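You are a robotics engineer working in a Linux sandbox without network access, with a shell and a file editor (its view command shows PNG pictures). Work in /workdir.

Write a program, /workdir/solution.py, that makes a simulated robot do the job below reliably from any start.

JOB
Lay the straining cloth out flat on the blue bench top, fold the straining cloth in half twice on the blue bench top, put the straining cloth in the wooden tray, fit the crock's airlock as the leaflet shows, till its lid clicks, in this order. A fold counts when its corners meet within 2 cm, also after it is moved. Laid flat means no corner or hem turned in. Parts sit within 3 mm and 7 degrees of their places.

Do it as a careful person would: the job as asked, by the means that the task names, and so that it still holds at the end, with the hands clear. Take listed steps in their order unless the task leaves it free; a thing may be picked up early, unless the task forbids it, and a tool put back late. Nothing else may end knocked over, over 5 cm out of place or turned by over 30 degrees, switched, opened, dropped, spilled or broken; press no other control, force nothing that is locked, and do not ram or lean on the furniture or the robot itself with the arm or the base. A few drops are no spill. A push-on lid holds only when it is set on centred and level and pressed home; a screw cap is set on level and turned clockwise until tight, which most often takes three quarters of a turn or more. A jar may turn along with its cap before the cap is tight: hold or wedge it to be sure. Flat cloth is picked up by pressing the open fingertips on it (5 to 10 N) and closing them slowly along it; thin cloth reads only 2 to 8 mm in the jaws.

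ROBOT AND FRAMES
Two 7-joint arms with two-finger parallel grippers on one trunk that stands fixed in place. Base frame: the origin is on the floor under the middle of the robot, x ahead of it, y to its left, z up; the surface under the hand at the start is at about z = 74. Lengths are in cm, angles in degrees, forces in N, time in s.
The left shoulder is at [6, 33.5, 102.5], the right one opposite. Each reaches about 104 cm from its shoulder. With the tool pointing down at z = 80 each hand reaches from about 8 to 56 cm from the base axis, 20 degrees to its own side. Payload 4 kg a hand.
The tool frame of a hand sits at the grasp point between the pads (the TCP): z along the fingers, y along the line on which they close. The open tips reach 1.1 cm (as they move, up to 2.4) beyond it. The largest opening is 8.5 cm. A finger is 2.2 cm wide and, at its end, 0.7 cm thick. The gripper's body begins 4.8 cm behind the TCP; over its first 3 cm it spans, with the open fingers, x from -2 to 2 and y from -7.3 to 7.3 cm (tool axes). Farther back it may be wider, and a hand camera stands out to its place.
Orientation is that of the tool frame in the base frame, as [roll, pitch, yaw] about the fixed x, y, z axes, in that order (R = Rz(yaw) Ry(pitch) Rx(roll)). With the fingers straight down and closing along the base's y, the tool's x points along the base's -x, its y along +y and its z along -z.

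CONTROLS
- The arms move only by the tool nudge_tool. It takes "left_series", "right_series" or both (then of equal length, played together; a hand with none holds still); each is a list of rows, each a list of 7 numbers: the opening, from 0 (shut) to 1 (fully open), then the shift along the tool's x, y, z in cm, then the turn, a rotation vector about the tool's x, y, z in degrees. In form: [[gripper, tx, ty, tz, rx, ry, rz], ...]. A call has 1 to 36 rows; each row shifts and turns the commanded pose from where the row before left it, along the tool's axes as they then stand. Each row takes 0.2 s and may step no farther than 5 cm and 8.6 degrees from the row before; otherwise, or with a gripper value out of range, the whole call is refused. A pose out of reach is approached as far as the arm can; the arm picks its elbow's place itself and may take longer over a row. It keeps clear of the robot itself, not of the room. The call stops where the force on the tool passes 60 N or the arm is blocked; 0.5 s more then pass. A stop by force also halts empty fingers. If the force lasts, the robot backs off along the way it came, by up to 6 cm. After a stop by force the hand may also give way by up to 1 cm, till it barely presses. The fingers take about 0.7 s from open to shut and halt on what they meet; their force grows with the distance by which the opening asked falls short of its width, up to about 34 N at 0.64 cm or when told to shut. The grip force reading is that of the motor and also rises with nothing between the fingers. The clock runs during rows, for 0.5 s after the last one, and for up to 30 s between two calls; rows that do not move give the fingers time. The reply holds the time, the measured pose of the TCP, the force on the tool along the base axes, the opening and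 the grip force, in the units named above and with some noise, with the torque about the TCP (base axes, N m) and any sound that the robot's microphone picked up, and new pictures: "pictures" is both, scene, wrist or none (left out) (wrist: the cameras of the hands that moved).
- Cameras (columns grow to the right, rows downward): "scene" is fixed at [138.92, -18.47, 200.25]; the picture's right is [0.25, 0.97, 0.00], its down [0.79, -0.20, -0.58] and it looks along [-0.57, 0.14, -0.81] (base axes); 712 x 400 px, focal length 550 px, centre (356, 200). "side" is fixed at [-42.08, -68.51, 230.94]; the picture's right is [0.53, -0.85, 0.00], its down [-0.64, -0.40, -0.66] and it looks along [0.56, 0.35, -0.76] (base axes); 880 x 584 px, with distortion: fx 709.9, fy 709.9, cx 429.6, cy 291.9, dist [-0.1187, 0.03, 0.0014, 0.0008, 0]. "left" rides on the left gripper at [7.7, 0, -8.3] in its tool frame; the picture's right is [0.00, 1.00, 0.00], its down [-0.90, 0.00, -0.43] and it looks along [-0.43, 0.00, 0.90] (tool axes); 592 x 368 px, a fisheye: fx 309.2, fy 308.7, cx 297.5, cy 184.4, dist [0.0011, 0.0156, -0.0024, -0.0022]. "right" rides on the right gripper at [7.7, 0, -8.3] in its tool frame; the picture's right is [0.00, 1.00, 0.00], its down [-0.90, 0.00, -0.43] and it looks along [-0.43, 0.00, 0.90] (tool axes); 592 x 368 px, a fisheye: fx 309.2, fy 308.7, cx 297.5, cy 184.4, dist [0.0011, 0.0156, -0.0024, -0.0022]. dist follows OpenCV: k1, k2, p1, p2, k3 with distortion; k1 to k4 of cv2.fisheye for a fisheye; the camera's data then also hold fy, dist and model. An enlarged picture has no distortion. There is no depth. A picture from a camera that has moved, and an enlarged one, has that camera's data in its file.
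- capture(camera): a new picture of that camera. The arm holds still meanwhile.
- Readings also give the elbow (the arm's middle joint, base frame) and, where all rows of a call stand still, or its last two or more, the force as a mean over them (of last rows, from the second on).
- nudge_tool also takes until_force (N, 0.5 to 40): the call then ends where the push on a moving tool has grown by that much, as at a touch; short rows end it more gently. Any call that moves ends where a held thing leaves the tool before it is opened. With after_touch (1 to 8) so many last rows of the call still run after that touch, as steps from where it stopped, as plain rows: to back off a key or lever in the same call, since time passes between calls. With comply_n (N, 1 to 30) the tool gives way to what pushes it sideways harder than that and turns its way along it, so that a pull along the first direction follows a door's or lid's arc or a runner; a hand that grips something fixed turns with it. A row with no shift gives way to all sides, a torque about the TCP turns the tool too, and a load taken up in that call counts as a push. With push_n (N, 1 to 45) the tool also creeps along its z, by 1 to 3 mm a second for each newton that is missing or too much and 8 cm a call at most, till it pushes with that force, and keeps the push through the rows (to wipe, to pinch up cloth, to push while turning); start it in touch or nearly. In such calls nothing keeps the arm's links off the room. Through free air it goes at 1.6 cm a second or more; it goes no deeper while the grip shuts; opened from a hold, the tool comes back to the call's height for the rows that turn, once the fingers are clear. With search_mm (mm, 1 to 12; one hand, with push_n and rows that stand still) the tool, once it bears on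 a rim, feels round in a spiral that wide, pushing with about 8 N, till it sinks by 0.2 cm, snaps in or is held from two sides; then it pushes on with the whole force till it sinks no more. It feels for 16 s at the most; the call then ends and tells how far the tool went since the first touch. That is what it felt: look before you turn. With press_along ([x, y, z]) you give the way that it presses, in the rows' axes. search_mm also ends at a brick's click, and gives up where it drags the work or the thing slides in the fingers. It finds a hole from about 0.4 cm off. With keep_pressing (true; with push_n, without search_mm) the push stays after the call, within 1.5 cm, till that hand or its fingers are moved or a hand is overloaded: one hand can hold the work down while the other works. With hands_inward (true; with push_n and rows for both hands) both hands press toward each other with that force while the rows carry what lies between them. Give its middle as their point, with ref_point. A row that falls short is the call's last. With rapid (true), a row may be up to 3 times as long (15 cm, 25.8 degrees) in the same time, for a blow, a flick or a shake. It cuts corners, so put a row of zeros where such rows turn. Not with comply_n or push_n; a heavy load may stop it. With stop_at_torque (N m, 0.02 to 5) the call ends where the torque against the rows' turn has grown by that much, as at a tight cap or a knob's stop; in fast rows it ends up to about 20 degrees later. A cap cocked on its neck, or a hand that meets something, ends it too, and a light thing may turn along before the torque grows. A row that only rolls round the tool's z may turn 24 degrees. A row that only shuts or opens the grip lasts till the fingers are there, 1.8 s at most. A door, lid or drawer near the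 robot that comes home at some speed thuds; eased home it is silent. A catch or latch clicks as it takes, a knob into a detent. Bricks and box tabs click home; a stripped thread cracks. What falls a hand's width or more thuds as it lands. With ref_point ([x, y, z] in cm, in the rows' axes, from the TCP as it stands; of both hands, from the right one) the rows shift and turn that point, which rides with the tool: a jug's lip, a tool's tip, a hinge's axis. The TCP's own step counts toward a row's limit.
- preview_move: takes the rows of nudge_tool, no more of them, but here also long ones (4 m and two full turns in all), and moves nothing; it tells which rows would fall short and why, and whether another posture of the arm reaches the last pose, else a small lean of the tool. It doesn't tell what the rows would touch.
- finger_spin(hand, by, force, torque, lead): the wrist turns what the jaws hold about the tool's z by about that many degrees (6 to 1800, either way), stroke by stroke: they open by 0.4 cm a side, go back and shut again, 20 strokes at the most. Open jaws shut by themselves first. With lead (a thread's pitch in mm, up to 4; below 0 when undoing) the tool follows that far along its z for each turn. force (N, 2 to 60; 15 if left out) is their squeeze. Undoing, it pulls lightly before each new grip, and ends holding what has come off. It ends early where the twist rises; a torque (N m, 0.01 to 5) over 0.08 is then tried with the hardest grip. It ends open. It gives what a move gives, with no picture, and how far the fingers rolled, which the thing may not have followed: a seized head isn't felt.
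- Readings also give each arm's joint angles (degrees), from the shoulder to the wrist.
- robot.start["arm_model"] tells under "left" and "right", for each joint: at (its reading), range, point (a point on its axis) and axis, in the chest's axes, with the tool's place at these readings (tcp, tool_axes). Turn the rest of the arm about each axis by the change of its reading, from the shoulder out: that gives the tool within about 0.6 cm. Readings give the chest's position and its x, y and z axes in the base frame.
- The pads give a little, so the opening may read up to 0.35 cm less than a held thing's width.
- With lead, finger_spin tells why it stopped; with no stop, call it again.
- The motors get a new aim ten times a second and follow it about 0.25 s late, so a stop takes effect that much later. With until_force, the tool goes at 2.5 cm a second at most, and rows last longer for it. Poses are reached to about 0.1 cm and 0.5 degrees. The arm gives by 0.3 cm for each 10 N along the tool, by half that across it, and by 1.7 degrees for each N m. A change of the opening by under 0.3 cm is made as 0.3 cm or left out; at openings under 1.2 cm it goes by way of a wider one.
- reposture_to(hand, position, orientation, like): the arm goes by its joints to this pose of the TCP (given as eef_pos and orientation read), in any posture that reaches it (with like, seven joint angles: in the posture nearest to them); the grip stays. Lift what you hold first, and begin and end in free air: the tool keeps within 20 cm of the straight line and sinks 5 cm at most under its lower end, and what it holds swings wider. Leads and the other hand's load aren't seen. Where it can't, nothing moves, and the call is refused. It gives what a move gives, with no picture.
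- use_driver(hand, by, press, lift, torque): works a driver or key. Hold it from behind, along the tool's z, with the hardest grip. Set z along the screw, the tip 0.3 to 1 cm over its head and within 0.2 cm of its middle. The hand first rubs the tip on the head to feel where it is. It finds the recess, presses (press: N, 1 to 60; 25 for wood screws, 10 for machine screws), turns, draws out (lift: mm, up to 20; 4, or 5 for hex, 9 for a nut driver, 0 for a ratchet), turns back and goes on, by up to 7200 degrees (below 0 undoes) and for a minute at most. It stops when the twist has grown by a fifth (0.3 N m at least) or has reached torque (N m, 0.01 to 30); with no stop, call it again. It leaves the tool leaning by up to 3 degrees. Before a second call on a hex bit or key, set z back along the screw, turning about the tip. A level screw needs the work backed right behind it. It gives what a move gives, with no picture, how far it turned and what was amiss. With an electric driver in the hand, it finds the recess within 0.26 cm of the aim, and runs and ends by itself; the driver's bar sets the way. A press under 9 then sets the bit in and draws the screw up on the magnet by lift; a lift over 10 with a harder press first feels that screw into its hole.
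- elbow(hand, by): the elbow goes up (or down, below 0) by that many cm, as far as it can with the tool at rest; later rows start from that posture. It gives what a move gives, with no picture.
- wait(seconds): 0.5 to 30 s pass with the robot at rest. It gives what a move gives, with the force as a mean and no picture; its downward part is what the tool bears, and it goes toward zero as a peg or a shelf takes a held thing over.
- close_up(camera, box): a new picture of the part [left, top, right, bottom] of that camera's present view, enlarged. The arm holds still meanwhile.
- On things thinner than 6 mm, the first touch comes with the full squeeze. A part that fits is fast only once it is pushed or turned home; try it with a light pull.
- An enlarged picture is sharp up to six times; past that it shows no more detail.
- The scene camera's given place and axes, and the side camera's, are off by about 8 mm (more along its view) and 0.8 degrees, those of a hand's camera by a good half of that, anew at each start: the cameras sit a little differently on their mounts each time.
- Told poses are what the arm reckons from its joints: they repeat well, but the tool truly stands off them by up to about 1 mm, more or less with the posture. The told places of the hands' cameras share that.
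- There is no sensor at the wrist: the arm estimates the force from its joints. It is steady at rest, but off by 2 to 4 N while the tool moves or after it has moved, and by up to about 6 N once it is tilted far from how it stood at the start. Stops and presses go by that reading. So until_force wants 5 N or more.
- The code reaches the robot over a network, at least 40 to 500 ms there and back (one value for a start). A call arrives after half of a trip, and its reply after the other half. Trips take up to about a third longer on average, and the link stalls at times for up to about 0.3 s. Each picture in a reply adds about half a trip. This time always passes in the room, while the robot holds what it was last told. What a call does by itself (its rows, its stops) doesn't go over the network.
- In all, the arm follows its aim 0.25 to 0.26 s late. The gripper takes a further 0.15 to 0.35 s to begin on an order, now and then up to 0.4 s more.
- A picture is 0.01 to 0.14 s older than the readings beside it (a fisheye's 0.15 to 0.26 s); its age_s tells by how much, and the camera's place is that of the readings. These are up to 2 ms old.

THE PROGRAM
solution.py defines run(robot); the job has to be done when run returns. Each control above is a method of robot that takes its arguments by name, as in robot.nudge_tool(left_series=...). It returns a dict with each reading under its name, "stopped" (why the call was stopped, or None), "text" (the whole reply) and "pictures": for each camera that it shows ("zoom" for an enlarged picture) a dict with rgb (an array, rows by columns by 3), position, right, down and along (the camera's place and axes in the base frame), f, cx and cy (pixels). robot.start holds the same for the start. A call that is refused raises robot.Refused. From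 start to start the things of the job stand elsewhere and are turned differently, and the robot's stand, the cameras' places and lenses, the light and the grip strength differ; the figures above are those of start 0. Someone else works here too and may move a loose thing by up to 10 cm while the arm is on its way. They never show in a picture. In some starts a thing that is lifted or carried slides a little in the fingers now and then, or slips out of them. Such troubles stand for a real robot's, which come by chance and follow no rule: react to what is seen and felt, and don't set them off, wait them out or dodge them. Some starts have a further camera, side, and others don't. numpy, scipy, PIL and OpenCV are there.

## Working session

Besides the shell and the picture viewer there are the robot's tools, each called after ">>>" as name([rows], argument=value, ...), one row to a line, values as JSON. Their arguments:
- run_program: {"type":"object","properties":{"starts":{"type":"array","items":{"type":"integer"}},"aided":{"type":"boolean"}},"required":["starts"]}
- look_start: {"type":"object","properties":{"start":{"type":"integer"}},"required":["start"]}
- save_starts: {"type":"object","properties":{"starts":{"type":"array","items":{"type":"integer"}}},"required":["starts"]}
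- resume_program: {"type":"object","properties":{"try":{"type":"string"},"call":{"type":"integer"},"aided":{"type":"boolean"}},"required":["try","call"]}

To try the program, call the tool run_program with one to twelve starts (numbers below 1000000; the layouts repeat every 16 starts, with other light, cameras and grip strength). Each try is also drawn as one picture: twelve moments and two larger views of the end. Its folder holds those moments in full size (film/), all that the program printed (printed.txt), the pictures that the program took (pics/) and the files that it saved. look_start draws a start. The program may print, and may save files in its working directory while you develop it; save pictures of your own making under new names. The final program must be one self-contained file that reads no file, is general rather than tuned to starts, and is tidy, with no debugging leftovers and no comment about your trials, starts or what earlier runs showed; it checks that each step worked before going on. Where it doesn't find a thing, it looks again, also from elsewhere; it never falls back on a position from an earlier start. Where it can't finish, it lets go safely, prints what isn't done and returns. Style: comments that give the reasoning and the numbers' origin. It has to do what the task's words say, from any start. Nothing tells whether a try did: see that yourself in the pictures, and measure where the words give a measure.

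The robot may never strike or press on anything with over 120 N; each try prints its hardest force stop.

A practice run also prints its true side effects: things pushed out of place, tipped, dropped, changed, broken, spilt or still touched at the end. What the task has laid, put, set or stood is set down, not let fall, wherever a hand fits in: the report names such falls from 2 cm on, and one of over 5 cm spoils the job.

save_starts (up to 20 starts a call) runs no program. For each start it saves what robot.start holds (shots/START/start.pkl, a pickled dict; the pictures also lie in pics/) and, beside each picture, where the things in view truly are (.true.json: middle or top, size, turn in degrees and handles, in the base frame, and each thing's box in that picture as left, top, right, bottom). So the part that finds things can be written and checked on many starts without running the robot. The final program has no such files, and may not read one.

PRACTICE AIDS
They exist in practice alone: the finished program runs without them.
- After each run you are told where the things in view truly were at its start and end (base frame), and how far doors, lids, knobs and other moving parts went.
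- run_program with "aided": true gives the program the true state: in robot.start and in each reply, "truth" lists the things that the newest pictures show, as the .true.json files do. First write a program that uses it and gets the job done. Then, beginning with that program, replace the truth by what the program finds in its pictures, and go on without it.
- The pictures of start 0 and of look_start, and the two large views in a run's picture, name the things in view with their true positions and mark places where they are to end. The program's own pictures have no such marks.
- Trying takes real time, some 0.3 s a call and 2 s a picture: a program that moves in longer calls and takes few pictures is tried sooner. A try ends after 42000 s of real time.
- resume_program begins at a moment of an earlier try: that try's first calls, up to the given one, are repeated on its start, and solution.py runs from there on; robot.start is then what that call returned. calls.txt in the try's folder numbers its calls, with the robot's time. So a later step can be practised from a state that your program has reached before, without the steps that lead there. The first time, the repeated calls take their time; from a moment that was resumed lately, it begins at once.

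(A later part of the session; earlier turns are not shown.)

```bash
cd /workdir; cat src/h_cloth.py
```

```text
# -------------------------------------------------------------------------------------- handling the cloth

# A pinch from above crumples what it takes, so it serves only to open the heap. For the rest the cloth is slid
# over the bench's edge and taken by its faces, the fingers pointing along that edge.
PINCH = 5.0                             # opening that gathers enough cloth to hold
BEFORE_EDGE = FINGER_HALF + 0.3         # from the bench's edge to the middle of the fingers
LOW_DIP = 22                            # of the fingers, beside the bench
HIGH_DIPS = 50, 58, 66                  # with the hand's body over it; the steeper, the more the corners curl
TOE = 7                                 # keeps the hand's body clear of the bench's edge
LAYER = 0.2                             # the cloth's thickness
MISS = 2.0                              # from the task
AJAR = 1.5                              # opening for pressing: shut fingertips would nip the top layer
PULL = 2.5                              # takes out the ridge that shutting on an edge throws up
ROLLED = -162                           # the held edge turned over, as far as the last joint allows

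Pinch = namedtuple('Pinch', 'cost xy azimuth way inward')

# A grip by the faces: how far the cloth overhangs, how far the fingertips reach in from its side, how much each
# hand then gives in (shutting draws the cloth taut), the opening, how high over the bench the fingers meet, and
# how high they let go. That is where the slack just lets the edge sag onto what is below: any lower, it buckles
# and creases at the fingertips, and the corners stay curled. Last, how far ahead of the fingertips and how far
# outside them the corner comes to lie: what was in the fingers, and what the sagging edge gives back.
Grip = namedtuple('Grip', 'overhang bite slack opening height release ahead outside')
SINGLE = Grip(2.0, 2.5, 0.4, 6.5, 0.2, 1.4, 1.1, 2.9)   # most of a finger's width; more than that droops and creases
DOUBLE = Grip(2.5, 2.5, 0.5, 6.5, 0.3, 1.9, 1.2, 4.1)   # for a layer that lies back a little
PACKET = Grip(2.7, 3.2, 0.5, 7.5, 0.5, 3.0, 2.7, 5.0)   # deeper still, and wider, for the bend
BEND = 1.7                              # height of a fold's round bend


def face_approach(hand, xy, opening):
    """From above to beside the cloth. Tipping over far from the body leads the wrist round its limits."""
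    x, y = xy
    s = SIDE[hand]
    return [dipped(hand, lambda dip: tip_at(tip, sideways(hand, dip, 0, toe), opening), dip) for tip, dip, toe in (
        ((58, y + 14 * s, 99), 48, 0), ((55, y + 4 * s, 96), 27, 0), ((max(46, x + 6), y + 4 * s, 93), LOW_DIP, 0),
        ((max(38, x + 2), y + 3.5 * s, TOP + 14), LOW_DIP, -2), ((x - 1.3, y + 3 * s, TOP + 8), LOW_DIP, -4),
        ((x - 1.3, y + 3 * s, TOP + 3), LOW_DIP, 2), ((x - 1, y + 3 * s, TOP - 0.4), LOW_DIP, TOE))]


def face_closing(hand, xy, grip):
    """In over the corner and shut. The hand gives way meanwhile, so the lower fingertip rises straight up."""
    R, dip = sideways(hand, LOW_DIP, 0, TOE), math.radians(LOW_DIP)
    gaps = [grip.opening * k for k in (1, 0.8, 0.62, 0.45, 0.28, 0.14, 0)]

    def place(gap):
        inward = gap / 2 * math.sin(dip) + (TIP - tip_length(gap)) * math.cos(dip)
        return np.r_[xy + inward * unit(R[:2, 2]), TOP + grip.height - 0.09 * gap]

    # The fingers follow an order about a row later than the arm.
    return ([tip_at(place(gaps[0]), R, gaps[0], 4)]
            + [tip_at(place(was), R, gap) for was, gap in zip(gaps, gaps[1:] + [0])] + [Way(rows=2)])


def face_hold(hand, xy, height, dip, roll, toe=0):
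    tip = np.r_[xy, TOP + height]
    return dipped(hand, lambda dip: above(xy, height, within_reach(hand, tip, sideways(hand, dip, roll, toe), AHEAD)),
                  dip)


def face_release(hand, way, gap=2.0):
    """Open, and draw the lower finger out from under the cloth."""
    return [Way(way.p + aside * SIDE[hand] * LEFT + up * UP, way.R, gap, rows)
            for aside, up, rows in ((0, 0, 5), (2.8, 0.7, 4), (3.4, 4, 1))]


def fold_ways(hand, start, end, last, dip):
    """Up a little inside the half circle, so the cloth is never taut, and the hand rolls over with the edge.

    Down at 45 degrees: limp cloth hangs straight, and on any steeper way it would be laid down with a pleat.
    """
    arch = [(-0.9, 0.24), (-0.7, 0.56), (-0.35, 0.82), (0, 0.93), (0.35, 0.74), (0.66, 0.44), (0.87, 0.2), (1, 0)]
    return [face_hold(hand, start + (end - start) * (1 + along) / 2, max(last, height * distance(start, end) / 2),
                      np.interp(k, [0.4, 0.9], [LOW_DIP, dip]), max(ROLLED, -198 * k), TOE * (0.5 - 1.5 * k))
            for k, (along, height) in zip(np.arange(1, 9) / 8, arch)]


def pressing(hand, xy, height, R):
    return touching(xy, height, within_reach(hand, np.r_[xy, TOP + height], R), AJAR)


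def draw_places(depth, last):
    """Drawing the cloth up over the bench's edge strokes it out. x from that edge and height of the grips, in two
    stages: hanging free and lowered in front of the bench, then drawn in until the tail lies 1 cm inside the edge.
    """
    return [(-3.2, 39), (-3.2, 14)], [(3, 4.5), (20, 4), (depth - 0.2, 4), (depth + 0.8, 2.5), (depth + 0.8, last)]


def pinch_choices(hand, cloth, target, closing, posts, turn=0.0):
    """Ways to pinch as near to target as both fingers land on cloth, if possible along closing; best first.

    turn is how far the cloth will be turned afterward.
    """
    spots, choices = target + grid(7, 0.35), []
    for azimuth in range(-90, 91, 15):
        wide, along = heading(azimuth), heading(azimuth + 90)
        feet = np.array([s * (PINCH / 2 + 0.6) * along + k * wide for s in (1, 0, -1) for k in (-0.7, 0.7)])
        off = distance(spots, target) + 20 * (1 - cloth.plan.at(cloth.mask, spots[:, None] + feet).min(1))
        xy = spots[off.argmin()]
        for lean in (-15, 0, 15, 25, 35, 45):
            way = touching(xy, 0, downward(azimuth, lean), PINCH)
            cost = (off.min() + 2.5 * abs(wide @ closing) + 0.02 * abs(lean - 10) + 0.004 * abs(azimuth + turn)
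                    + 3 * strain(hand, way) + 2 * max(0, 1.5 - clearance(way, posts)))
            choices.append(Pinch(cost, xy, azimuth, way, along * np.sign(along @ (cloth.centre - xy))))
    return sorted(choices, key=lambda choice: choice.cost)[:30]


def pinch_pair(cloth, targets, posts):
    """Cost and pinches of the best way to take hold at two targets, each a place and a direction of closing."""
    turn = wrap(90 - angle_of(targets[0][0] - targets[1][0]))
    lefts, rights = (pinch_choices(hand, cloth, *target, posts, turn) for hand, target in zip(HANDS, targets))
    best, right_arms = (np.inf, None), [arm_balls('right', right.way) for right in rights]
    for left in lefts:
        left_arm = arm_balls('left', left.way)
        for right, right_arm in zip(rights, right_arms):
            if left.cost + right.cost < best[0]:
                room = arms_apart(left_arm, right_arm)
                cost = left.cost + right.cost + 2 * max(0, 4 - room)
                if room > 1.5 and cost < best[0]:
                    best = (cost, {'left': left, 'right': right})
    return best


class ClothWork:
    """Laying flat, folding and putting away, all done in one lane of the bench."""

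    def __init__(self, site):
        self.site, self.arms, self.edge = site, site.arms, site.bench.edge
        self.lane = self.dip = None
        self.choose_lane(LENGTH, WIDTH)

    def choose_lane(self, depth, width):
        """y of the lane: as far left, for the left arm's reach, as leaves that hand room by the small things."""
        middle, posts = (self.site.bench.left + self.site.bench.right) / 2, posts_of(self.site.things)
        # The right half of the bench is free, and 6 cm more; that has to hold the cloth, or the tray once it is
        # folded. Farther right, the other hand would meet the tray at the far end of a cloth that lies lengthwise.
        lanes = middle - np.arange(13 if width > 25 else 7, 21 if depth == LENGTH else 24)
        reach = depth if depth > 25 else 1.5 * depth + 10                   # the packet goes on into the tray

        def room(lane, dip):
            start = np.array([self.edge - BEFORE_EDGE, lane + width / 2 - SINGLE.bite + 1])
            draw = [face_hold('left', start + (reach + 2.2 - x, 0), SINGLE.release, dip, ROLLED, -TOE)
                    for x in (0, 3.5, 7, 12, 18, 24)]
            ways = face_approach('left', start, SINGLE.opening) + draw
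            if depth > 25:
                ways += fold_ways('left', start - (PULL, 0), start + (depth - 1.2 - PULL, 0), SINGLE.release, dip)
            ways += [way for held in (draw[0], draw[1], ways[-1]) for way in face_release('left', held)]
            return min(1.3, min(clearance(way, posts) for way in ways))

        _, self.lane, self.dip = max((room(lane, dip) - 0.07 * dip, lane, dip) for lane in lanes for dip in HIGH_DIPS)

    def both(self, ways, hands=HANDS):
        return {hand: ways(hand) for hand in hands}

    def down(self, hands):
        return unit(np.mean([-self.arms.R[hand][2] for hand in hands], 0)).tolist()

    def holders(self):
        return [hand for hand in HANDS if self.arms.opening[hand] == 0 and self.arms.gap(hand) > 0.05]

    def check_hold(self):
        if len(self.holders()) < 2:
            raise Trouble('a hand does not hold the cloth')

    def width(self):
        return distance(self.arms.tip('left'), self.arms.tip('right'))

    # ---- sliding

    def slide(self, spots, pivot, target, turn):
        """Press the cloth at two spots, and move it so that pivot goes to target."""
        arms = self.arms

        def pose(hand, k, height, dip, outward=0.0):
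            spot = spots[hand] + outward * SIDE[hand] * unit(spots['left'] - spots['right'])
            xy = pivot + (target - pivot) * k + spun(spot - pivot, turn * k)
            return pressing(hand, xy, height, turned(UP, turn * (k - 0.5)) @ sideways(hand, dip))

        dip = max((80, 70, 60),
                  key=lambda dip: min(4, arms_apart(*(arm_balls(hand, pose(hand, 1, 0, dip)) for hand in HANDS))))
        arms.go(self.both(lambda hand: [arms.raised(hand, 95)] + [pose(hand, 0, z, dip) for z in (20, 3)]))
        arms.play(self.both(lambda hand: [pose(hand, 0, 0.7, dip)]), 1.1)
        # Both hands can only press along their fingers. Sinking 1.2 cm that way would push up a ridge between them.
        outward, steps = 1.2 / math.tan(math.radians(dip)), np.linspace(0, 1, int(abs(turn) / 5) + 2)
        ways = self.both(lambda hand: [pose(hand, k, 0.7, dip, outward)._replace(rows=1 if k else 8) for k in steps])
        # The force reading is off by up to 4 N, and with less than 3 N the fingers slip on the cloth.
        stopped = arms.play(self.both(lambda hand: ways[hand] + [Way()]), 1.5, push_n=8, press_along=self.down(HANDS))
        apart = unit(arms.p['left'] - arms.p['right'])
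        arms.play(self.both(lambda hand: [arms.shifted(hand, 1.5 * UP),
                                          arms.shifted(hand, 6 * UP + 2 * SIDE[hand] * apart)]))
        self.site.cloth_y += target[1] - pivot[1]
        peek('slid')  #DEV
        if stopped:
            raise Trouble('sliding the cloth was stopped')

    def quarter_turn(self, outline, see):
        """Turn the folded cloth to the left.

        Each hand presses near the side that goes ahead, so nothing buckles. On the small packet the hands would
        cross that way, but it is stiff enough to be pressed by its other diagonal.
        """
        middle, (depth, width) = outline.corners.mean(0), outline.size
        self.choose_lane(width, depth)
        spot = spun((5 - depth / 2, width / 2 - 5) if width > 25 else (5, 5), outline.angle)
        self.slide(self.both(lambda hand: middle + SIDE[hand] * spot), middle,
                   np.array([self.edge + 3 + width / 2, self.lane]), 90 - outline.angle)
        return see(outline.size[::-1])

    def slide_near_side(self, outline, x):
        """Bring the near side to x, square and into the lane, each hand leading with the side that goes ahead."""
        left, right = outline.corners[:2]
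        near, angle = (left + right) / 2, angle_of(left - right) - 90 if outline.size[1] > 23 else outline.angle
        spots = {}
        for hand, corner, gap in zip(HANDS, outline.corners, outline.gaps[::-1]):
            along = 6.5 if corner[0] > x - 0.9 else max(6.5, outline.size[0] - gap - 6.5)
            spots[hand] = corner + spun((along, -4.5 * SIDE[hand]), angle)
        self.slide(spots, near, np.array([x, np.clip(near[1], self.lane - 2, self.lane)]), -angle)

    def see(self, size):
        """The outline of the cloth, which has to be a rectangle of this size."""
        cloth = self.site.see_cloth()
        outline = cloth.outline([size])
        note(cloth, outline)  #DEV
        if outline.spill > 3 or outline.gaps[2:].max() > 3:
            raise Trouble('the cloth has lost its shape')
        return outline

    def see_front(self, size):
        cloth = self.site.see_cloth()
        note(cloth, cloth.front(size[0]))  #DEV
        return cloth.front(size[0])

    def at_edge(self, outline, overhang, see):
        """Slide the cloth so that it overhangs. Returns the outline there.

        What overhangs droops out of sight, so the amount has to come from the slide, which is good to 3 mm, and
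        that has to begin with the near side wholly on the bench.
        """
        self.choose_lane(*outline.size)
        for _ in range(6):
            x = outline.corners[:2, 0]
            on_bench = x.min() > self.edge + 0.3
            self.slide_near_side(outline, self.edge - overhang if on_bench else x.mean() + 4.5)
            outline = see(outline.size)
            over = self.edge - outline.corners[:2, 0]
            if on_bench and over.min() > -0.1 and over.max() < overhang + 1.3:
                return outline
        raise Trouble("the cloth would not slide to the bench's edge")

    def turn_back(self, outline, k):
        """A pinch can leave a corner creased over. One hand holds the cloth down and the other strokes it back."""
        arms, corner = self.arms, outline.corners[k]
        hand, other = HANDS if k in (0, 3) else HANDS[::-1]
        inward = unit(outline.corners[k - 1] - corner) + unit(outline.corners[k - 3] - corner)

        def pose(hand, inside, height):
            return pressing(hand, corner + inside * inward, height, sideways(hand, 70))

        arms.go({each: [arms.raised(each, 95), pose(each, inside, 20), pose(each, inside, 3)]
                 for each, inside in ((hand, 3.3), (other, 15))})
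        arms.play({other: [pose(other, 15, 0.7)]}, 1.1)
        arms.play({other: [Way(rows=8)]}, push_n=7, press_along=self.down([other]), keep_pressing=True)
        peek('pinned')  #DEV
        arms.play({hand: [pose(hand, 3.3, LAYER + 0.15), pose(hand, -0.5, LAYER), pose(hand, -1, 3)]}, 0.7)
< truncated lines 264-326 >
..., 2]
            return [Way(rows=4)] + [
                arms.shifted(hand, inward * (PINCH - gap) / 2 - fingers * (tip_length(gap) - tip_length(PINCH)), gap)
                for gap in np.linspace(PINCH, 0, 9)[1:]] + [Way(rows=2)]

        empty = list(pinches)
        arms.go(self.both(lambda hand: [arms.raised(hand, 98), high(hand), pose(hand, 10)], empty))
        for attempt in range(3):
            arms.play(self.both(lambda hand: [pose(hand, 2.5, attempt)], empty), 3)
            arms.play(self.both(lambda hand: [pose(hand, 0.45, attempt)], empty), 1.1)
            arms.play(self.both(stroke, empty), push_n=7 + attempt, press_along=self.down(empty))
            arms.play(self.both(lambda hand: [arms.shifted(hand, 0.25 * UP)], empty))
            arms.squeeze(empty)
            empty = [hand for hand in empty if arms.gap(hand) < 0.18]       # two layers read 0.24 or more
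            if not empty:
                return
            arms.play(self.both(lambda hand: [Way(gap=3), arms.shifted(hand, 2 * UP, PINCH)], empty))
        self.let_go(pinches)
        raise Trouble('the pinch took no cloth')

    def let_go(self, hands):
        """Open outward, so that the inner finger doesn't push the cloth, and rise."""
        arms = self.arms
        arms.play(self.both(lambda hand: [arms.shifted(hand, 1.7 * SIDE[hand] * LEFT + z * UP, 3.4, rows)
                                          for z, rows in ((0, 3), (0, 1), (2, 2), (6, 1))], hands))

    def carried(self, hand, x, height, width, azimuth=0.0):
        xy = np.array([self.edge + x, self.lane + SIDE[hand] * width / 2])
        R = sideways(hand, 80, -SIDE[hand] * azimuth)
        return above(xy, height, within_reach(hand, np.r_[xy, TOP + height], R))

    def lay_down(self):
        """Lift whatever is held clear, and lay it down along the lane. This also gives a heap a new shape.

        With the tray in the lane, one hand lays it down sideways, between the tray and the bench's edge.
        """
        arms, before_tray = self.arms, self.site.tray.centre[1] > self.lane - 15
        hands = self.holders()[:1 if before_tray else 2]
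        idle = [hand for hand in HANDS if hand not in hands]
        if idle:
            arms.play(self.both(lambda hand: [Way(gap=3.4), arms.shifted(hand, 4 * SIDE[hand] * LEFT + 3 * UP)], idle))
            arms.rest(idle)
        if hands:
            width = min(self.width(), 24) if len(hands) == 2 else 8
            x = min(14, np.mean([arms.tip(hand)[0] for hand in hands]) - self.edge)
            down = ([(10, 46, -16), (10, 24, -12), (10, 3, 24)] if before_tray
                    else [(14, 46, width), (22, 20, width), (32, 3, width)])
            for stage in ([(x, 46, width)], down):
                arms.play(self.both(lambda hand: [self.carried(hand, *place) for place in stage], hands), 3)
            self.let_go(hands)
            self.site.cloth_y = self.lane
            arms.rest()

    # ---- laying flat

    def pinch_pass(self, pinches):
        """Pinch with both hands, stretch the cloth between them and draw it over the edge."""
        arms = self.arms
        self.choose_lane(LENGTH, WIDTH)
        self.pinch(pinches)
        left, right = (pinches[hand].xy for hand in HANDS)
        width, x = np.clip(self.width(), 10, 24), (left[0] + right[0]) / 2 - self.edge
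        turn = wrap(90 - angle_of(left - right))

        def pose(hand, x, height):
            untwisted = pinches[hand].azimuth + turn        # more than a quarter turn from there rolls the side in
            return self.carried(hand, x, height, width, np.clip(0, untwisted - 90, untwisted + 90))

        arms.go(self.both(lambda hand: [arms.shifted(hand, 5 * UP), pose(hand, x / 2 + 5, 24), pose(hand, 10, 39)]),
                4, 0.8)
        self.check_hold()
        apart = LEFT * (33 - width) / 2
        arms.play(self.both(lambda hand: [arms.shifted(hand, SIDE[hand] * apart)]), 0.5, until_force=6)
        width = self.width() - 0.8
        arms.squeeze(HANDS)
        self.check_hold()
        peek('taut')  #DEV
        for stage, step in zip(draw_places(LENGTH, 0.4), (3.5, 2.5)):
            arms.go(self.both(lambda hand: [pose(hand, *place) for place in stage]), step, 1)
            self.check_hold()
        self.let_go(HANDS)
        self.site.cloth_y = self.lane

    def draw_by_faces(self, tips, lane, hang, draw):
        """Lift what is held by its faces, hang it in front of the bench and draw it in, as draw_places tells."""
        arms, half = self.arms, (tips['left'][1] - tips['right'][1]) / 2

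        def pose(hand, x, height, dip, roll):
            y = np.interp(height, [22, 39], [lane, max(lane, -20)])         # high up, the right wrist needs that
            return face_hold(hand, np.array([self.edge + x, y + half * SIDE[hand]]), height, dip, roll, -TOE)

        lift = [(0, 7, LOW_DIP, -20), (1, 14, 24, -45), (2, 22, 26, -70), (-1, 31, 28, -90)]
        arms.go_warily(self.both(lambda hand: [pose(hand, *place) for place in lift if place[1] <= hang[0][1]]), 2.5)
        self.check_hold()
        arms.go_warily(self.both(lambda hand: [pose(hand, *place, 30, -90) for place in hang]), 3.5)
        self.check_hold()
        peek('hung')  #DEV
        arms.go(self.both(lambda hand: [pose(hand, *place, self.dip, ROLLED) for place in draw]), 2.5, 1)
        self.check_hold()

    def face_pass(self, front):
        """Take the near corners by their faces and draw the cloth over the edge."""
        tips = self.take_corners(front, SINGLE._replace(slack=0.2), self.see_front)[1]
        self.draw_by_faces(tips, self.lane, *draw_places(front.size[0], SINGLE.release))
        self.let_go_of_faces()

    def reshuffle(self, cloth):
        """Lift the cloth by the point that sticks out most, which is likely to be a corner."""
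        target = cloth.rim[distance(cloth.rim, cloth.centre).argmax()]
        best = self.both(lambda hand: pinch_choices(hand, cloth, target, unit(target - cloth.centre),
                                                    self.site.posts())[0])
        hand = min(HANDS, key=lambda hand: best[hand].cost)
        self.arms.rest()
        self.pinch({hand: best[hand]})
        self.arms.play({hand: [self.arms.shifted(hand, 5 * UP)]})
        self.lay_down()

    def best_side(self, cloth, outline, tried):
        """The side that is most nearly all there, and pinches at its ends. The far one was held last: least likely."""
        posts, options = self.site.posts(), []
        if outline is None:                             # too crumpled to show its shape, but stripes mark the hems
            ends = cloth.hem_ends()
            if ends:
                options.append((*pinch_pair(cloth, [(end, across(run)) for end, run in ends], posts), 'hem'))
        else:
            for side, ends in {'near': [0, 1], 'right': [1, 2], 'left': [3, 0], 'far': [3, 2]}.items():
                cost, pinches = pinch_pair(cloth, [(outline.tips[k], unit(outline.corners[k] - cloth.centre))
                                                   for k in ends], posts)
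                missing = distance(*outline.corners[ends]) - distance(*outline.tips[ends])
                cost = missing + 0.2 * outline.gaps[ends].sum() + cost / 3 + 3 * tried.count(side) + 4 * (side == 'far')
                options.append((cost, pinches, side))
        print('SIDES', [(side, round(float(cost), 1)) for cost, _, side in options])  #DEV
        _, pinches, side = min(options, key=lambda option: option[0], default=(0, None, None))
        return side, pinches

    def lay_flat(self):
        """Returns the outline once all four corners show and every side has its length.

        A pass straightens the side that hangs down, but not one beside it that is turned in. Pinches keep turning
        sides in, so the faces are taken whenever the near side is straight, even if that holds such a flap fast:
        the next pass, by another side, then lets it hang.
        """
        best, moves, since = 0, [], 0                   # since counts the moves when the cloth last got more open
        for _ in range(20):
            cloth = self.site.see_cloth()
            outline = cloth.outline(WHOLE) if cloth.open >= 0.45 else None
            note(cloth, outline)  #DEV
            if cloth.open > best + 0.03:
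                best, since = cloth.open, len(moves)
            # Clean corners read within 0.5 cm of the rectangle's, turned ones 1.2 or more. Between lie those
            # that keep a curl, and these have to do once stroking hasn't taken it out.
            allowed = min(1.1, 0.8 + 0.1 * moves.count('stroke'))
            spread = outline and outline.spill < 2 and max(np.tile(outline.size[::-1], 2) - sides_of(outline)) < 1.3
            if spread and outline.gaps.max() <= allowed:
                return outline
            front = cloth.front(outline.size[0]) if cloth.open > 0.55 else None
            print('FRONT', front and (front.angle, front.size, front.gaps), moves)  #DEV
            repeats = 3 if front and front.size[1] > outline.size[1] - 2 else 1
            try:
                if len(moves) - since > 6 or not outline and moves[-3:] == ['hem'] * 3:
                    best = 0
                    moves.append('lift')
                    self.reshuffle(cloth)
                elif spread and outline.gaps.max() < 2.2 and moves[-1:] == ['faces']:
                    moves.append('stroke')
                    for k in np.flatnonzero(outline.gaps > allowed):
                        self.turn_back(outline, k)
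                elif (front and front.gaps[:2].max() < 1.7 and front.size[1] > 23
                      and moves[-repeats:] != ['faces'] * repeats):
                    moves.append('faces')
                    self.face_pass(front)
                else:
                    side, pinches = self.best_side(cloth, outline, moves[since:])
                    moves.append(side)
                    if pinches:
                        self.pinch_pass(pinches)
                    else:
                        self.reshuffle(cloth)
            except Trouble as trouble:
                print('Laying the cloth flat:', trouble)
                self.lay_down()
        raise Trouble('the cloth would not lie flat')

    # ---- folding and putting away

    def fold(self, outline, grip):
        """Fold the near side onto the far one. Returns the new outline."""
        arms, second = self.arms, grip is DOUBLE
        outline, tips = self.take_corners(outline, grip, self.see)
        tips = self.both(lambda hand: tips[hand] - (PULL, 0))
        far, forward = dict(zip(HANDS, outline.corners[:1:-1] - (PULL, 0))), heading(outline.angle)

        def ways(hand):
            corner, ahead, outside, last = far[hand], grip.ahead, grip.outside * SIDE[hand], grip.release
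            if second and hand == 'right':              # the corners meet on the left; here a bend lands on a bend
                corner, ahead, outside = far['left'], ahead + 1, grip.outside + distance(*tips.values())
                last = BEND + 1
            return fold_ways(hand, tips[hand], corner - ahead * forward - outside * across(forward), last, self.dip)

        arms.go(self.both(lambda hand: [face_hold(hand, tips[hand], 0.6, LOW_DIP, 0, TOE / 2)]), 0.7, 1)
        peek('pulled')  #DEV
        arms.go_warily(self.both(lambda hand: ways(hand)[:4]), 2.5)
        self.check_hold()
        arms.go(self.both(lambda hand: ways(hand)[4:5]), 2, 0.7); wrists('arch4')  #DEV
        arms.go(self.both(lambda hand: ways(hand)[4:6]), 2, 0.7)
        # The far corners have moved with the pull. From here each hand's camera sees its own.
        counting = ['left'] if second else HANDS
        for hand in counting:
            far[hand] = corner_near(self.site.eyes.whole(hand), far[hand], -forward, -SIDE[hand] * across(forward))
            print('FAR', hand, far[hand], 'was', outline.corners[3 - HANDS.index(hand)], _cloth())  #DEV
        arms.go(self.both(lambda hand: ways(hand)[6:]), 1.5, 0.4)
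        self.check_hold()
        self.let_go_of_faces(bend=second)
        folded = self.see(outline.size * (0.5, 1))
        # Corners that miss each other by d make the whole wider by d, or deeper by half of it; the bend takes 1 cm.
        # One that goes too far also shows as such.
        misses = sides_of(folded) * (1, 2, 1, 2) + (0, 1, 0, 1) - np.tile(outline.size[::-1], 2)
        if second:
            misses = [sides_of(folded)[2] - sides_of(outline)[2], misses[3]]
        beyond = [distance(corner, far[hand]) for hand, corner in zip(counting, folded.corners[:1:-1])]
        print('MISSES', np.array(misses), np.array(beyond))  #DEV
        if max(*misses, *beyond) > 0.85 * MISS:         # each of these shows only one part of the miss
            raise Trouble('the corners of the fold do not meet')
        return folded

    def fold_twice(self, outline):
        return self.fold(self.quarter_turn(self.fold(outline, SINGLE), self.see), DOUBLE)

    def put_in_tray(self, packet):
        """Turn the packet so that the left hand can hold its four corners together, and draw it in over the wall."""
        site, size = self.site, packet.size[::-1]
        behind = self.edge - PACKET.overhang + size[0] + 2.5 + TRAY_SIDE / 2
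        tips = self.take_corners(self.quarter_turn(packet, self.see_front), PACKET, self.see_front,
                                 lambda: site.move_tray((behind, self.lane), 0))[1]
        (x, y), wall = site.tray.centre - (self.edge, 0), TRAY_TOP - TOP
        end = x + size[0] / 2 - PACKET.ahead
        self.draw_by_faces(tips, y - 0.5, [(-3.2, 22), (-3.2, 13)],
                           [(3, wall + 2), (x - 7, wall + 2), (end - 3, PACKET.release), (end, PACKET.release)])
        self.let_go_of_faces(bend=True)
        corner = self.check_in_tray(size).corners[3]
        self.pat(corner - 1.6)
        self.pat(corner - 3.3); force_restart(self)  #DEV

    def pat(self, xy):
        """The upper corners keep the slope that they had in the fingers. Pressing lays them down."""
        arms, R = self.arms, sideways('left', 80)
        arms.rest(['right'])
        arms.go({'left': [pressing('left', xy, height, R) for height in (20, 5)]})
        arms.play({'left': [pressing('left', xy, 1.5, R)]}, 1.1)
        arms.play({'left': [Way(rows=10)]}, push_n=8, press_along=self.down(['left']))
        peek('pinned')  #DEV
        arms.play({'left': [arms.shifted('left', 1.5 * UP), arms.shifted('left', 10 * UP)]})
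        peek('patted')  #DEV

    def check_in_tray(self, size):
        cloth = self.site.see_cloth_in_tray()
        outline = cloth and cloth.outline([size])
        note(cloth, outline)  #DEV
        if not outline or outline.spill > 2.5 or outline.gaps.max() > 2.5:
            if cloth:
                self.reshuffle(cloth)                   # this puts it back on the bench
            raise Trouble('the cloth does not lie folded in the tray')
        return outline
```

```bash
cd /workdir; sed -n 255,335p src/h_cloth.py; cat src/j_run.py; cat dev/wrap.py
```

```text
        def pose(hand, inside, height):
            return pressing(hand, corner + inside * inward, height, sideways(hand, 70))

        arms.go({each: [arms.raised(each, 95), pose(each, inside, 20), pose(each, inside, 3)]
                 for each, inside in ((hand, 3.3), (other, 15))})
        arms.play({other: [pose(other, 15, 0.7)]}, 1.1)
        arms.play({other: [Way(rows=8)]}, push_n=7, press_along=self.down([other]), keep_pressing=True)
        peek('pinned')  #DEV
        arms.play({hand: [pose(hand, 3.3, LAYER + 0.15), pose(hand, -0.5, LAYER), pose(hand, -1, 3)]}, 0.7)
        arms.play(self.both(lambda each: [arms.shifted(each, 1.5 * UP), arms.shifted(each, 7 * UP)]))

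    # ---- taking hold and letting go

    def take_corners(self, outline, grip, see, meanwhile=None):
        """Take the near corners by their faces. Returns the outline at that time and where the fingertips belong."""
        arms = self.arms
        for _ in range(3):
            outline = self.at_edge(outline, grip.overhang, see)
            if meanwhile:
                meanwhile()
            tips = {hand: np.array([self.edge - BEFORE_EDGE, corner[1] - grip.bite * SIDE[hand]])
                    for hand, corner in zip(HANDS, outline.corners)}
            approach = self.both(lambda hand: face_approach(hand, tips[hand], grip.opening))
            arms.go(self.both(lambda hand: [arms.raised(hand, 98), approach[hand][0]]), 4.8, 1.5)
            arms.lift_elbow('right', 25)
            arms.lift_elbow('left', 8)
            arms.go_warily(self.both(lambda hand: approach[hand][1:5]), 4.5)
            arms.go(self.both(lambda hand: approach[hand][5:]), 4.5, 0.35)
            wrists('beside')  #DEV
            stopped = arms.play(self.both(lambda hand: face_closing(hand, tips[hand], grip)), 1.5)
            if not stopped:
                arms.squeeze(HANDS)
            wrists('faced'); peek('faced')  #DEV
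            if not stopped and len(self.holders()) == 2:
                return outline, self.both(lambda hand: tips[hand] - (0, grip.slack * SIDE[hand]))
            print('The fingers missed a corner.')
            arms.play(self.both(lambda hand: [Way(gap=grip.opening)] + approach[hand][::-1]), 3)
            outline = see(outline.size)
        raise Trouble('the corners could not be taken')

    def let_go_of_faces(self, bend=False):
        """Where the right hand holds a bend, that springs open and clings: it goes first, while the left holds on."""
        arms = self.arms
        held = self.both(lambda hand: Way(arms.p[hand], arms.R[hand]))
        peek('down')  #DEV
        if bend:
            arms.play({'right': face_release('right', held['right'], 2 * BEND)})
            peek('half')  #DEV
        arms.play(self.both(lambda hand: face_release(hand, held[hand]), ['left'] if bend else HANDS))
        peek('free')  #DEV
        self.site.cloth_y = (arms.tip('left')[1] + arms.tip('right')[1]) / 2

        def clear(hand):
            tip = arms.tip(hand) + 10 * UP + 2 * SIDE[hand] * LEFT
            return [eased(hand, tip_at(tip, within_reach(hand, tip, held[hand].R)))]

        arms.play(self.both(clear))
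        arms.rest()

    def pinch(self, pinches):
        """Press with 7 N and shut slowly, the inner finger staying put, so that only the rim is drawn in."""
        arms = self.arms

        def pose(hand, height, attempt=0):
            return touching(pinches[hand].xy + 0.7 * attempt * pinches[hand].inward, height, pinches[hand].way.R, PINCH)

        def high(hand):
            xy = pinches[hand].xy
            return above(xy, 22, within_reach(hand, np.r_[xy, TOP + 22], pinches[hand].way.R), PINCH)

        def stroke(hand):
            inward, fingers = np.r_[pinches[hand].inward, 0], arms.R[hand][:, 2]
            return [Way(rows=4)] + [
                arms.shifted(hand, inward * (PINCH - gap) / 2 - fingers * (tip_length(gap) - tip_length(PINCH)), gap)
                for gap in np.linspace(PINCH, 0, 9)[1:]] + [Way(rows=2)]

        empty = list(pinches)
        arms.go(self.both(lambda hand: [arms.raised(hand, 98), high(hand), pose(hand, 10)], empty))
        for attempt in range(3):
            arms.play(self.both(lambda hand: [pose(hand, 2.5, attempt)], empty), 3)
            arms.play(self.both(lambda hand: [pose(hand, 0.45, attempt)], empty), 1.1)
# -------------------------------------------------------------------------------------------------- the job

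def put_cloth_away(site, to_do):
    """The tray stands where the cloth has to be spread, so it waits in the back corner and is then put back."""
    home, work = site.tray, ClothWork(site)
    corner = (site.bench.edge + 55, site.bench.right + 12.8)
    print('lane', work.lane, 'bench', site.bench, site.tray, site.things)  #DEV
    try:
        for _ in range(3):
            try:
                site.move_tray(corner, 0, site.heap.rim)
                to_do.update(CLOTH_STEPS)
                flat = work.lay_flat()
                to_do.discard(CLOTH_STEPS[0])
                packet = work.fold_twice(flat)
                to_do.discard(CLOTH_STEPS[1])
                work.put_in_tray(packet)
                to_do.discard(CLOTH_STEPS[2])
                return
            except Trouble as trouble:
                print('Starting over with the cloth:', trouble)
                work.lay_down()
        raise Trouble('three goes at the cloth failed')
    finally:
        site.move_tray(home.centre, home.angle)


CLOTH_STEPS = ['lay the cloth flat', 'fold it twice', 'put it in the tray']
AIRLOCK_STEPS = {name: 'fit the ' + name for name in PARTS}


def run(robot):
    site, steps = Site(robot), CLOTH_STEPS + list(AIRLOCK_STEPS.values())
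    to_do = set(steps)
    try:
        site.survey()
        put_cloth_away(site, to_do)
        site.arms.rest()
        airlock = Airlock(site)
        for name, step in AIRLOCK_STEPS.items():
            airlock.fit(name)
            to_do.discard(step)
        print('Done.')
    except (Trouble, robot.Refused) as trouble:
        print('Stopped: %s. Not done: %s.' % (trouble, ', '.join(step for step in steps if step in to_do)))
    site.arms.play({hand: [site.arms.raised(hand, 104), Arms.REST[hand]] for hand in HANDS})


# ================================================================= development wrapper
import pickle, traceback, sys as _sys, time as _time, builtins as _b
np.set_printoptions(precision=2, suppress=True, linewidth=220)
_LOG = open('log.txt', 'w'); _REC = []; _P = None
def print(*a, **k):
    _b.print(*a, file=_LOG, **k); _LOG.flush()
def _where():
    f = _sys._getframe(2); names = []
    while f and f.f_code.co_name != 'run':
        if f.f_code.co_name not in ('play', 'go', 'go_warily', 'aim', 'call', '<lambda>', '_run'): names.append(f.f_code.co_name)
        f = f.f_back
    return '<'.join(names[:3])
class Proxy:
    def __init__(s, robot):
        s.r, s.start, s.Refused, s.n, s.T, s.t = robot, robot.start, robot.Refused, 0, {}, 0
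        s.truth(robot.start); s.last = robot.start
    def truth(s, r):
        s.now = {t['name'] + ('_top' if 'top' in t else ''): t for t in r.pop('truth', [])}; s.T.update(s.now)
    def __getattr__(s, name):
        def call(**k):
            s.n += 1; w = _where()
            if name == 'close_up' and 'see_cloth' in w and s.last['time'] > CLOTH_CAP: raise TimeoutError('cloth cap')
            if s.last['time'] > CAP: raise TimeoutError('cap')
            try: r = getattr(s.r, name)(**k)
            except s.r.Refused as e:
                print('  #%d %s %s REFUSED %s' % (s.n, name, w, str(e)[:300])); raise
            if r.get('pictures'):
                s.truth(r); _REC.append(dict(n=s.n, where=w, pictures=r['pictures'], truth=s.now, pose={h: (s.last[h + '_eef_pos'], s.last[h + '_orientation'], s.last[h + '_finger_gap']) for h in HANDS}))
                pickle.dump(_REC[-1], open('rec%03d.pkl' % s.n, 'wb')); _REC.pop()
                print('  #%d %s %s' % (s.n, name, w))
            elif 'left_eef_pos' in r:
                s.last = r; hs = [h for h in HANDS if h + '_series' in k or k.get('hand') == h]
                extra = [l[:230] for l in r['text'].split('\n') if l and not l.startswith(('left_', 'right_', 'time', 'chest', 'left joints', 'right joints', 'stops so far'))]
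                print('  #%d t%.1f %s' % (s.n, r['time'], w), *['%s p%s F%s g%.2f/%d J%s' % (h[0], np.round(r[h + '_eef_pos'], 1).tolist(), np.round(r[h + '_contact_force']).astype(int).tolist(), r[h + '_finger_gap'], r[h + '_gripper_force'], np.round(r[h + '_joint angles']).astype(int).tolist()) for h in hs], *extra, sep=' | ')
            return r
        return call
def _cloth():
    t = _P.now.get('straining cloth')
    return 'TRUE %s top %s open %s' % (t['own_corners'], t['top_z'], t['lies_open']) if t else 'no truth'
def peek(tag):
    if not PEEK: return
    cam = 'side' if 'side' in _P.start['pictures'] else 'scene'
    t = _P.T.get('straining cloth'); d = _P.start['pictures'][cam]; box = None
    if t and tag in ('down', 'half', 'free', 'hung', 'pinned', 'faced', 'pulled'):
        c = np.mean([_P.last[h + '_eef_pos'] for h in HANDS], 0) + ((5, 0, -4) if tag in ('faced', 'hung', 'pulled') else (-7, 0, -2))
        r = distance(*[_P.last[h + '_eef_pos'] for h in HANDS]) / 2 + 11
        q = (c - d['position']) @ np.c_[d['right'], d['down'], d['along']]; u = np.array([d['cx'], d['cy']]) + d['f'] * q[:2] / q[2]; w = d['f'] * r / q[2]
        size = np.array(d['rgb'].shape[1::-1]); lo = np.clip(u - w, 0, size - 40); box = np.r_[lo, np.clip(u + w, lo + 40, size)].astype(int).tolist()
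    if box: _P.close_up(camera=cam, box=box)
    else: _P.capture(camera=cam)
    print('PEEK', tag, _cloth())
def wrists(tag):
    if not PEEK or _sys._getframe(2).f_code.co_name == 'face_pass': return
    for h in HANDS: _P.capture(camera=h)
    print('WRIST', tag, _cloth())
def note(cloth, outline):
    print('SEEN', cloth and 'open %.2f' % cloth.open, outline and 'angle %.1f size %s gaps %s sides %s spill %.1f corners %s' % (outline.angle, outline.size, outline.gaps.round(1), (sides_of(outline) - np.tile(outline.size[::-1], 2)).round(1), outline.spill, outline.corners.round(1).tolist()), '\n    ', _cloth())
    if cloth is not None and _P.n:
        P = cloth.plan; im = P.rgb.copy(); px = lambda p: tuple(((p - P.origin) * P.density).astype(int)[::-1].tolist())
        for p in cloth.rim[::4]: cv2.circle(im, px(p), 1, (0, 0, 0), -1)
        for k in range(4 if outline else 0): cv2.line(im, px(outline.corners[k]), px(outline.corners[k - 1]), (0, 255, 0), 1)
        cv2.imwrite('c%03d.jpg' % _P.n, im[::-1, ::-1, ::-1])
FORCE = False
def force_restart(work):
    global FORCE
    if not FORCE: return
    FORCE = False; cloth = work.site.see_cloth_in_tray(); print('FORCED', _cloth())
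    work.reshuffle(cloth); peek('out')
    raise Trouble('forced')
def note_round(guess, circle, free):
    near = sorted((t for t in _P.now.values() if 'foot_top_z' in t), key=lambda t: distance(np.r_[t['centre'][:2], t['foot_top_z'][1]], guess))[:1]
    print('ROUND guess', np.array(guess), 'got', circle.centre, 'axis', circle.axis, '%.2f' % circle.support, free and ('free', free.centre, round(float(free.support), 2)), [(t['name'], t['centre'], t['foot_top_z'], t['tilt']) for t in near])
_run, _cloth_job = run, put_cloth_away
def put_cloth_away(site, to_do):
    try:
        if DO_CLOTH: _cloth_job(site, to_do)
    except Exception:
        print('CLOTH FAILED', traceback.format_exc())
    print('CLOTH END', _P.last['time'], to_do, _P.T.get('straining cloth'))
def run(robot):
    global _P
    _P = Proxy(robot)
    try: _run(_P)
    except Exception: print('CRASH', traceback.format_exc())
    print('END', _P.last['time'])
PEEK = DO_CLOTH = True

CLOTH_CAP, CAP = 700, 900
```

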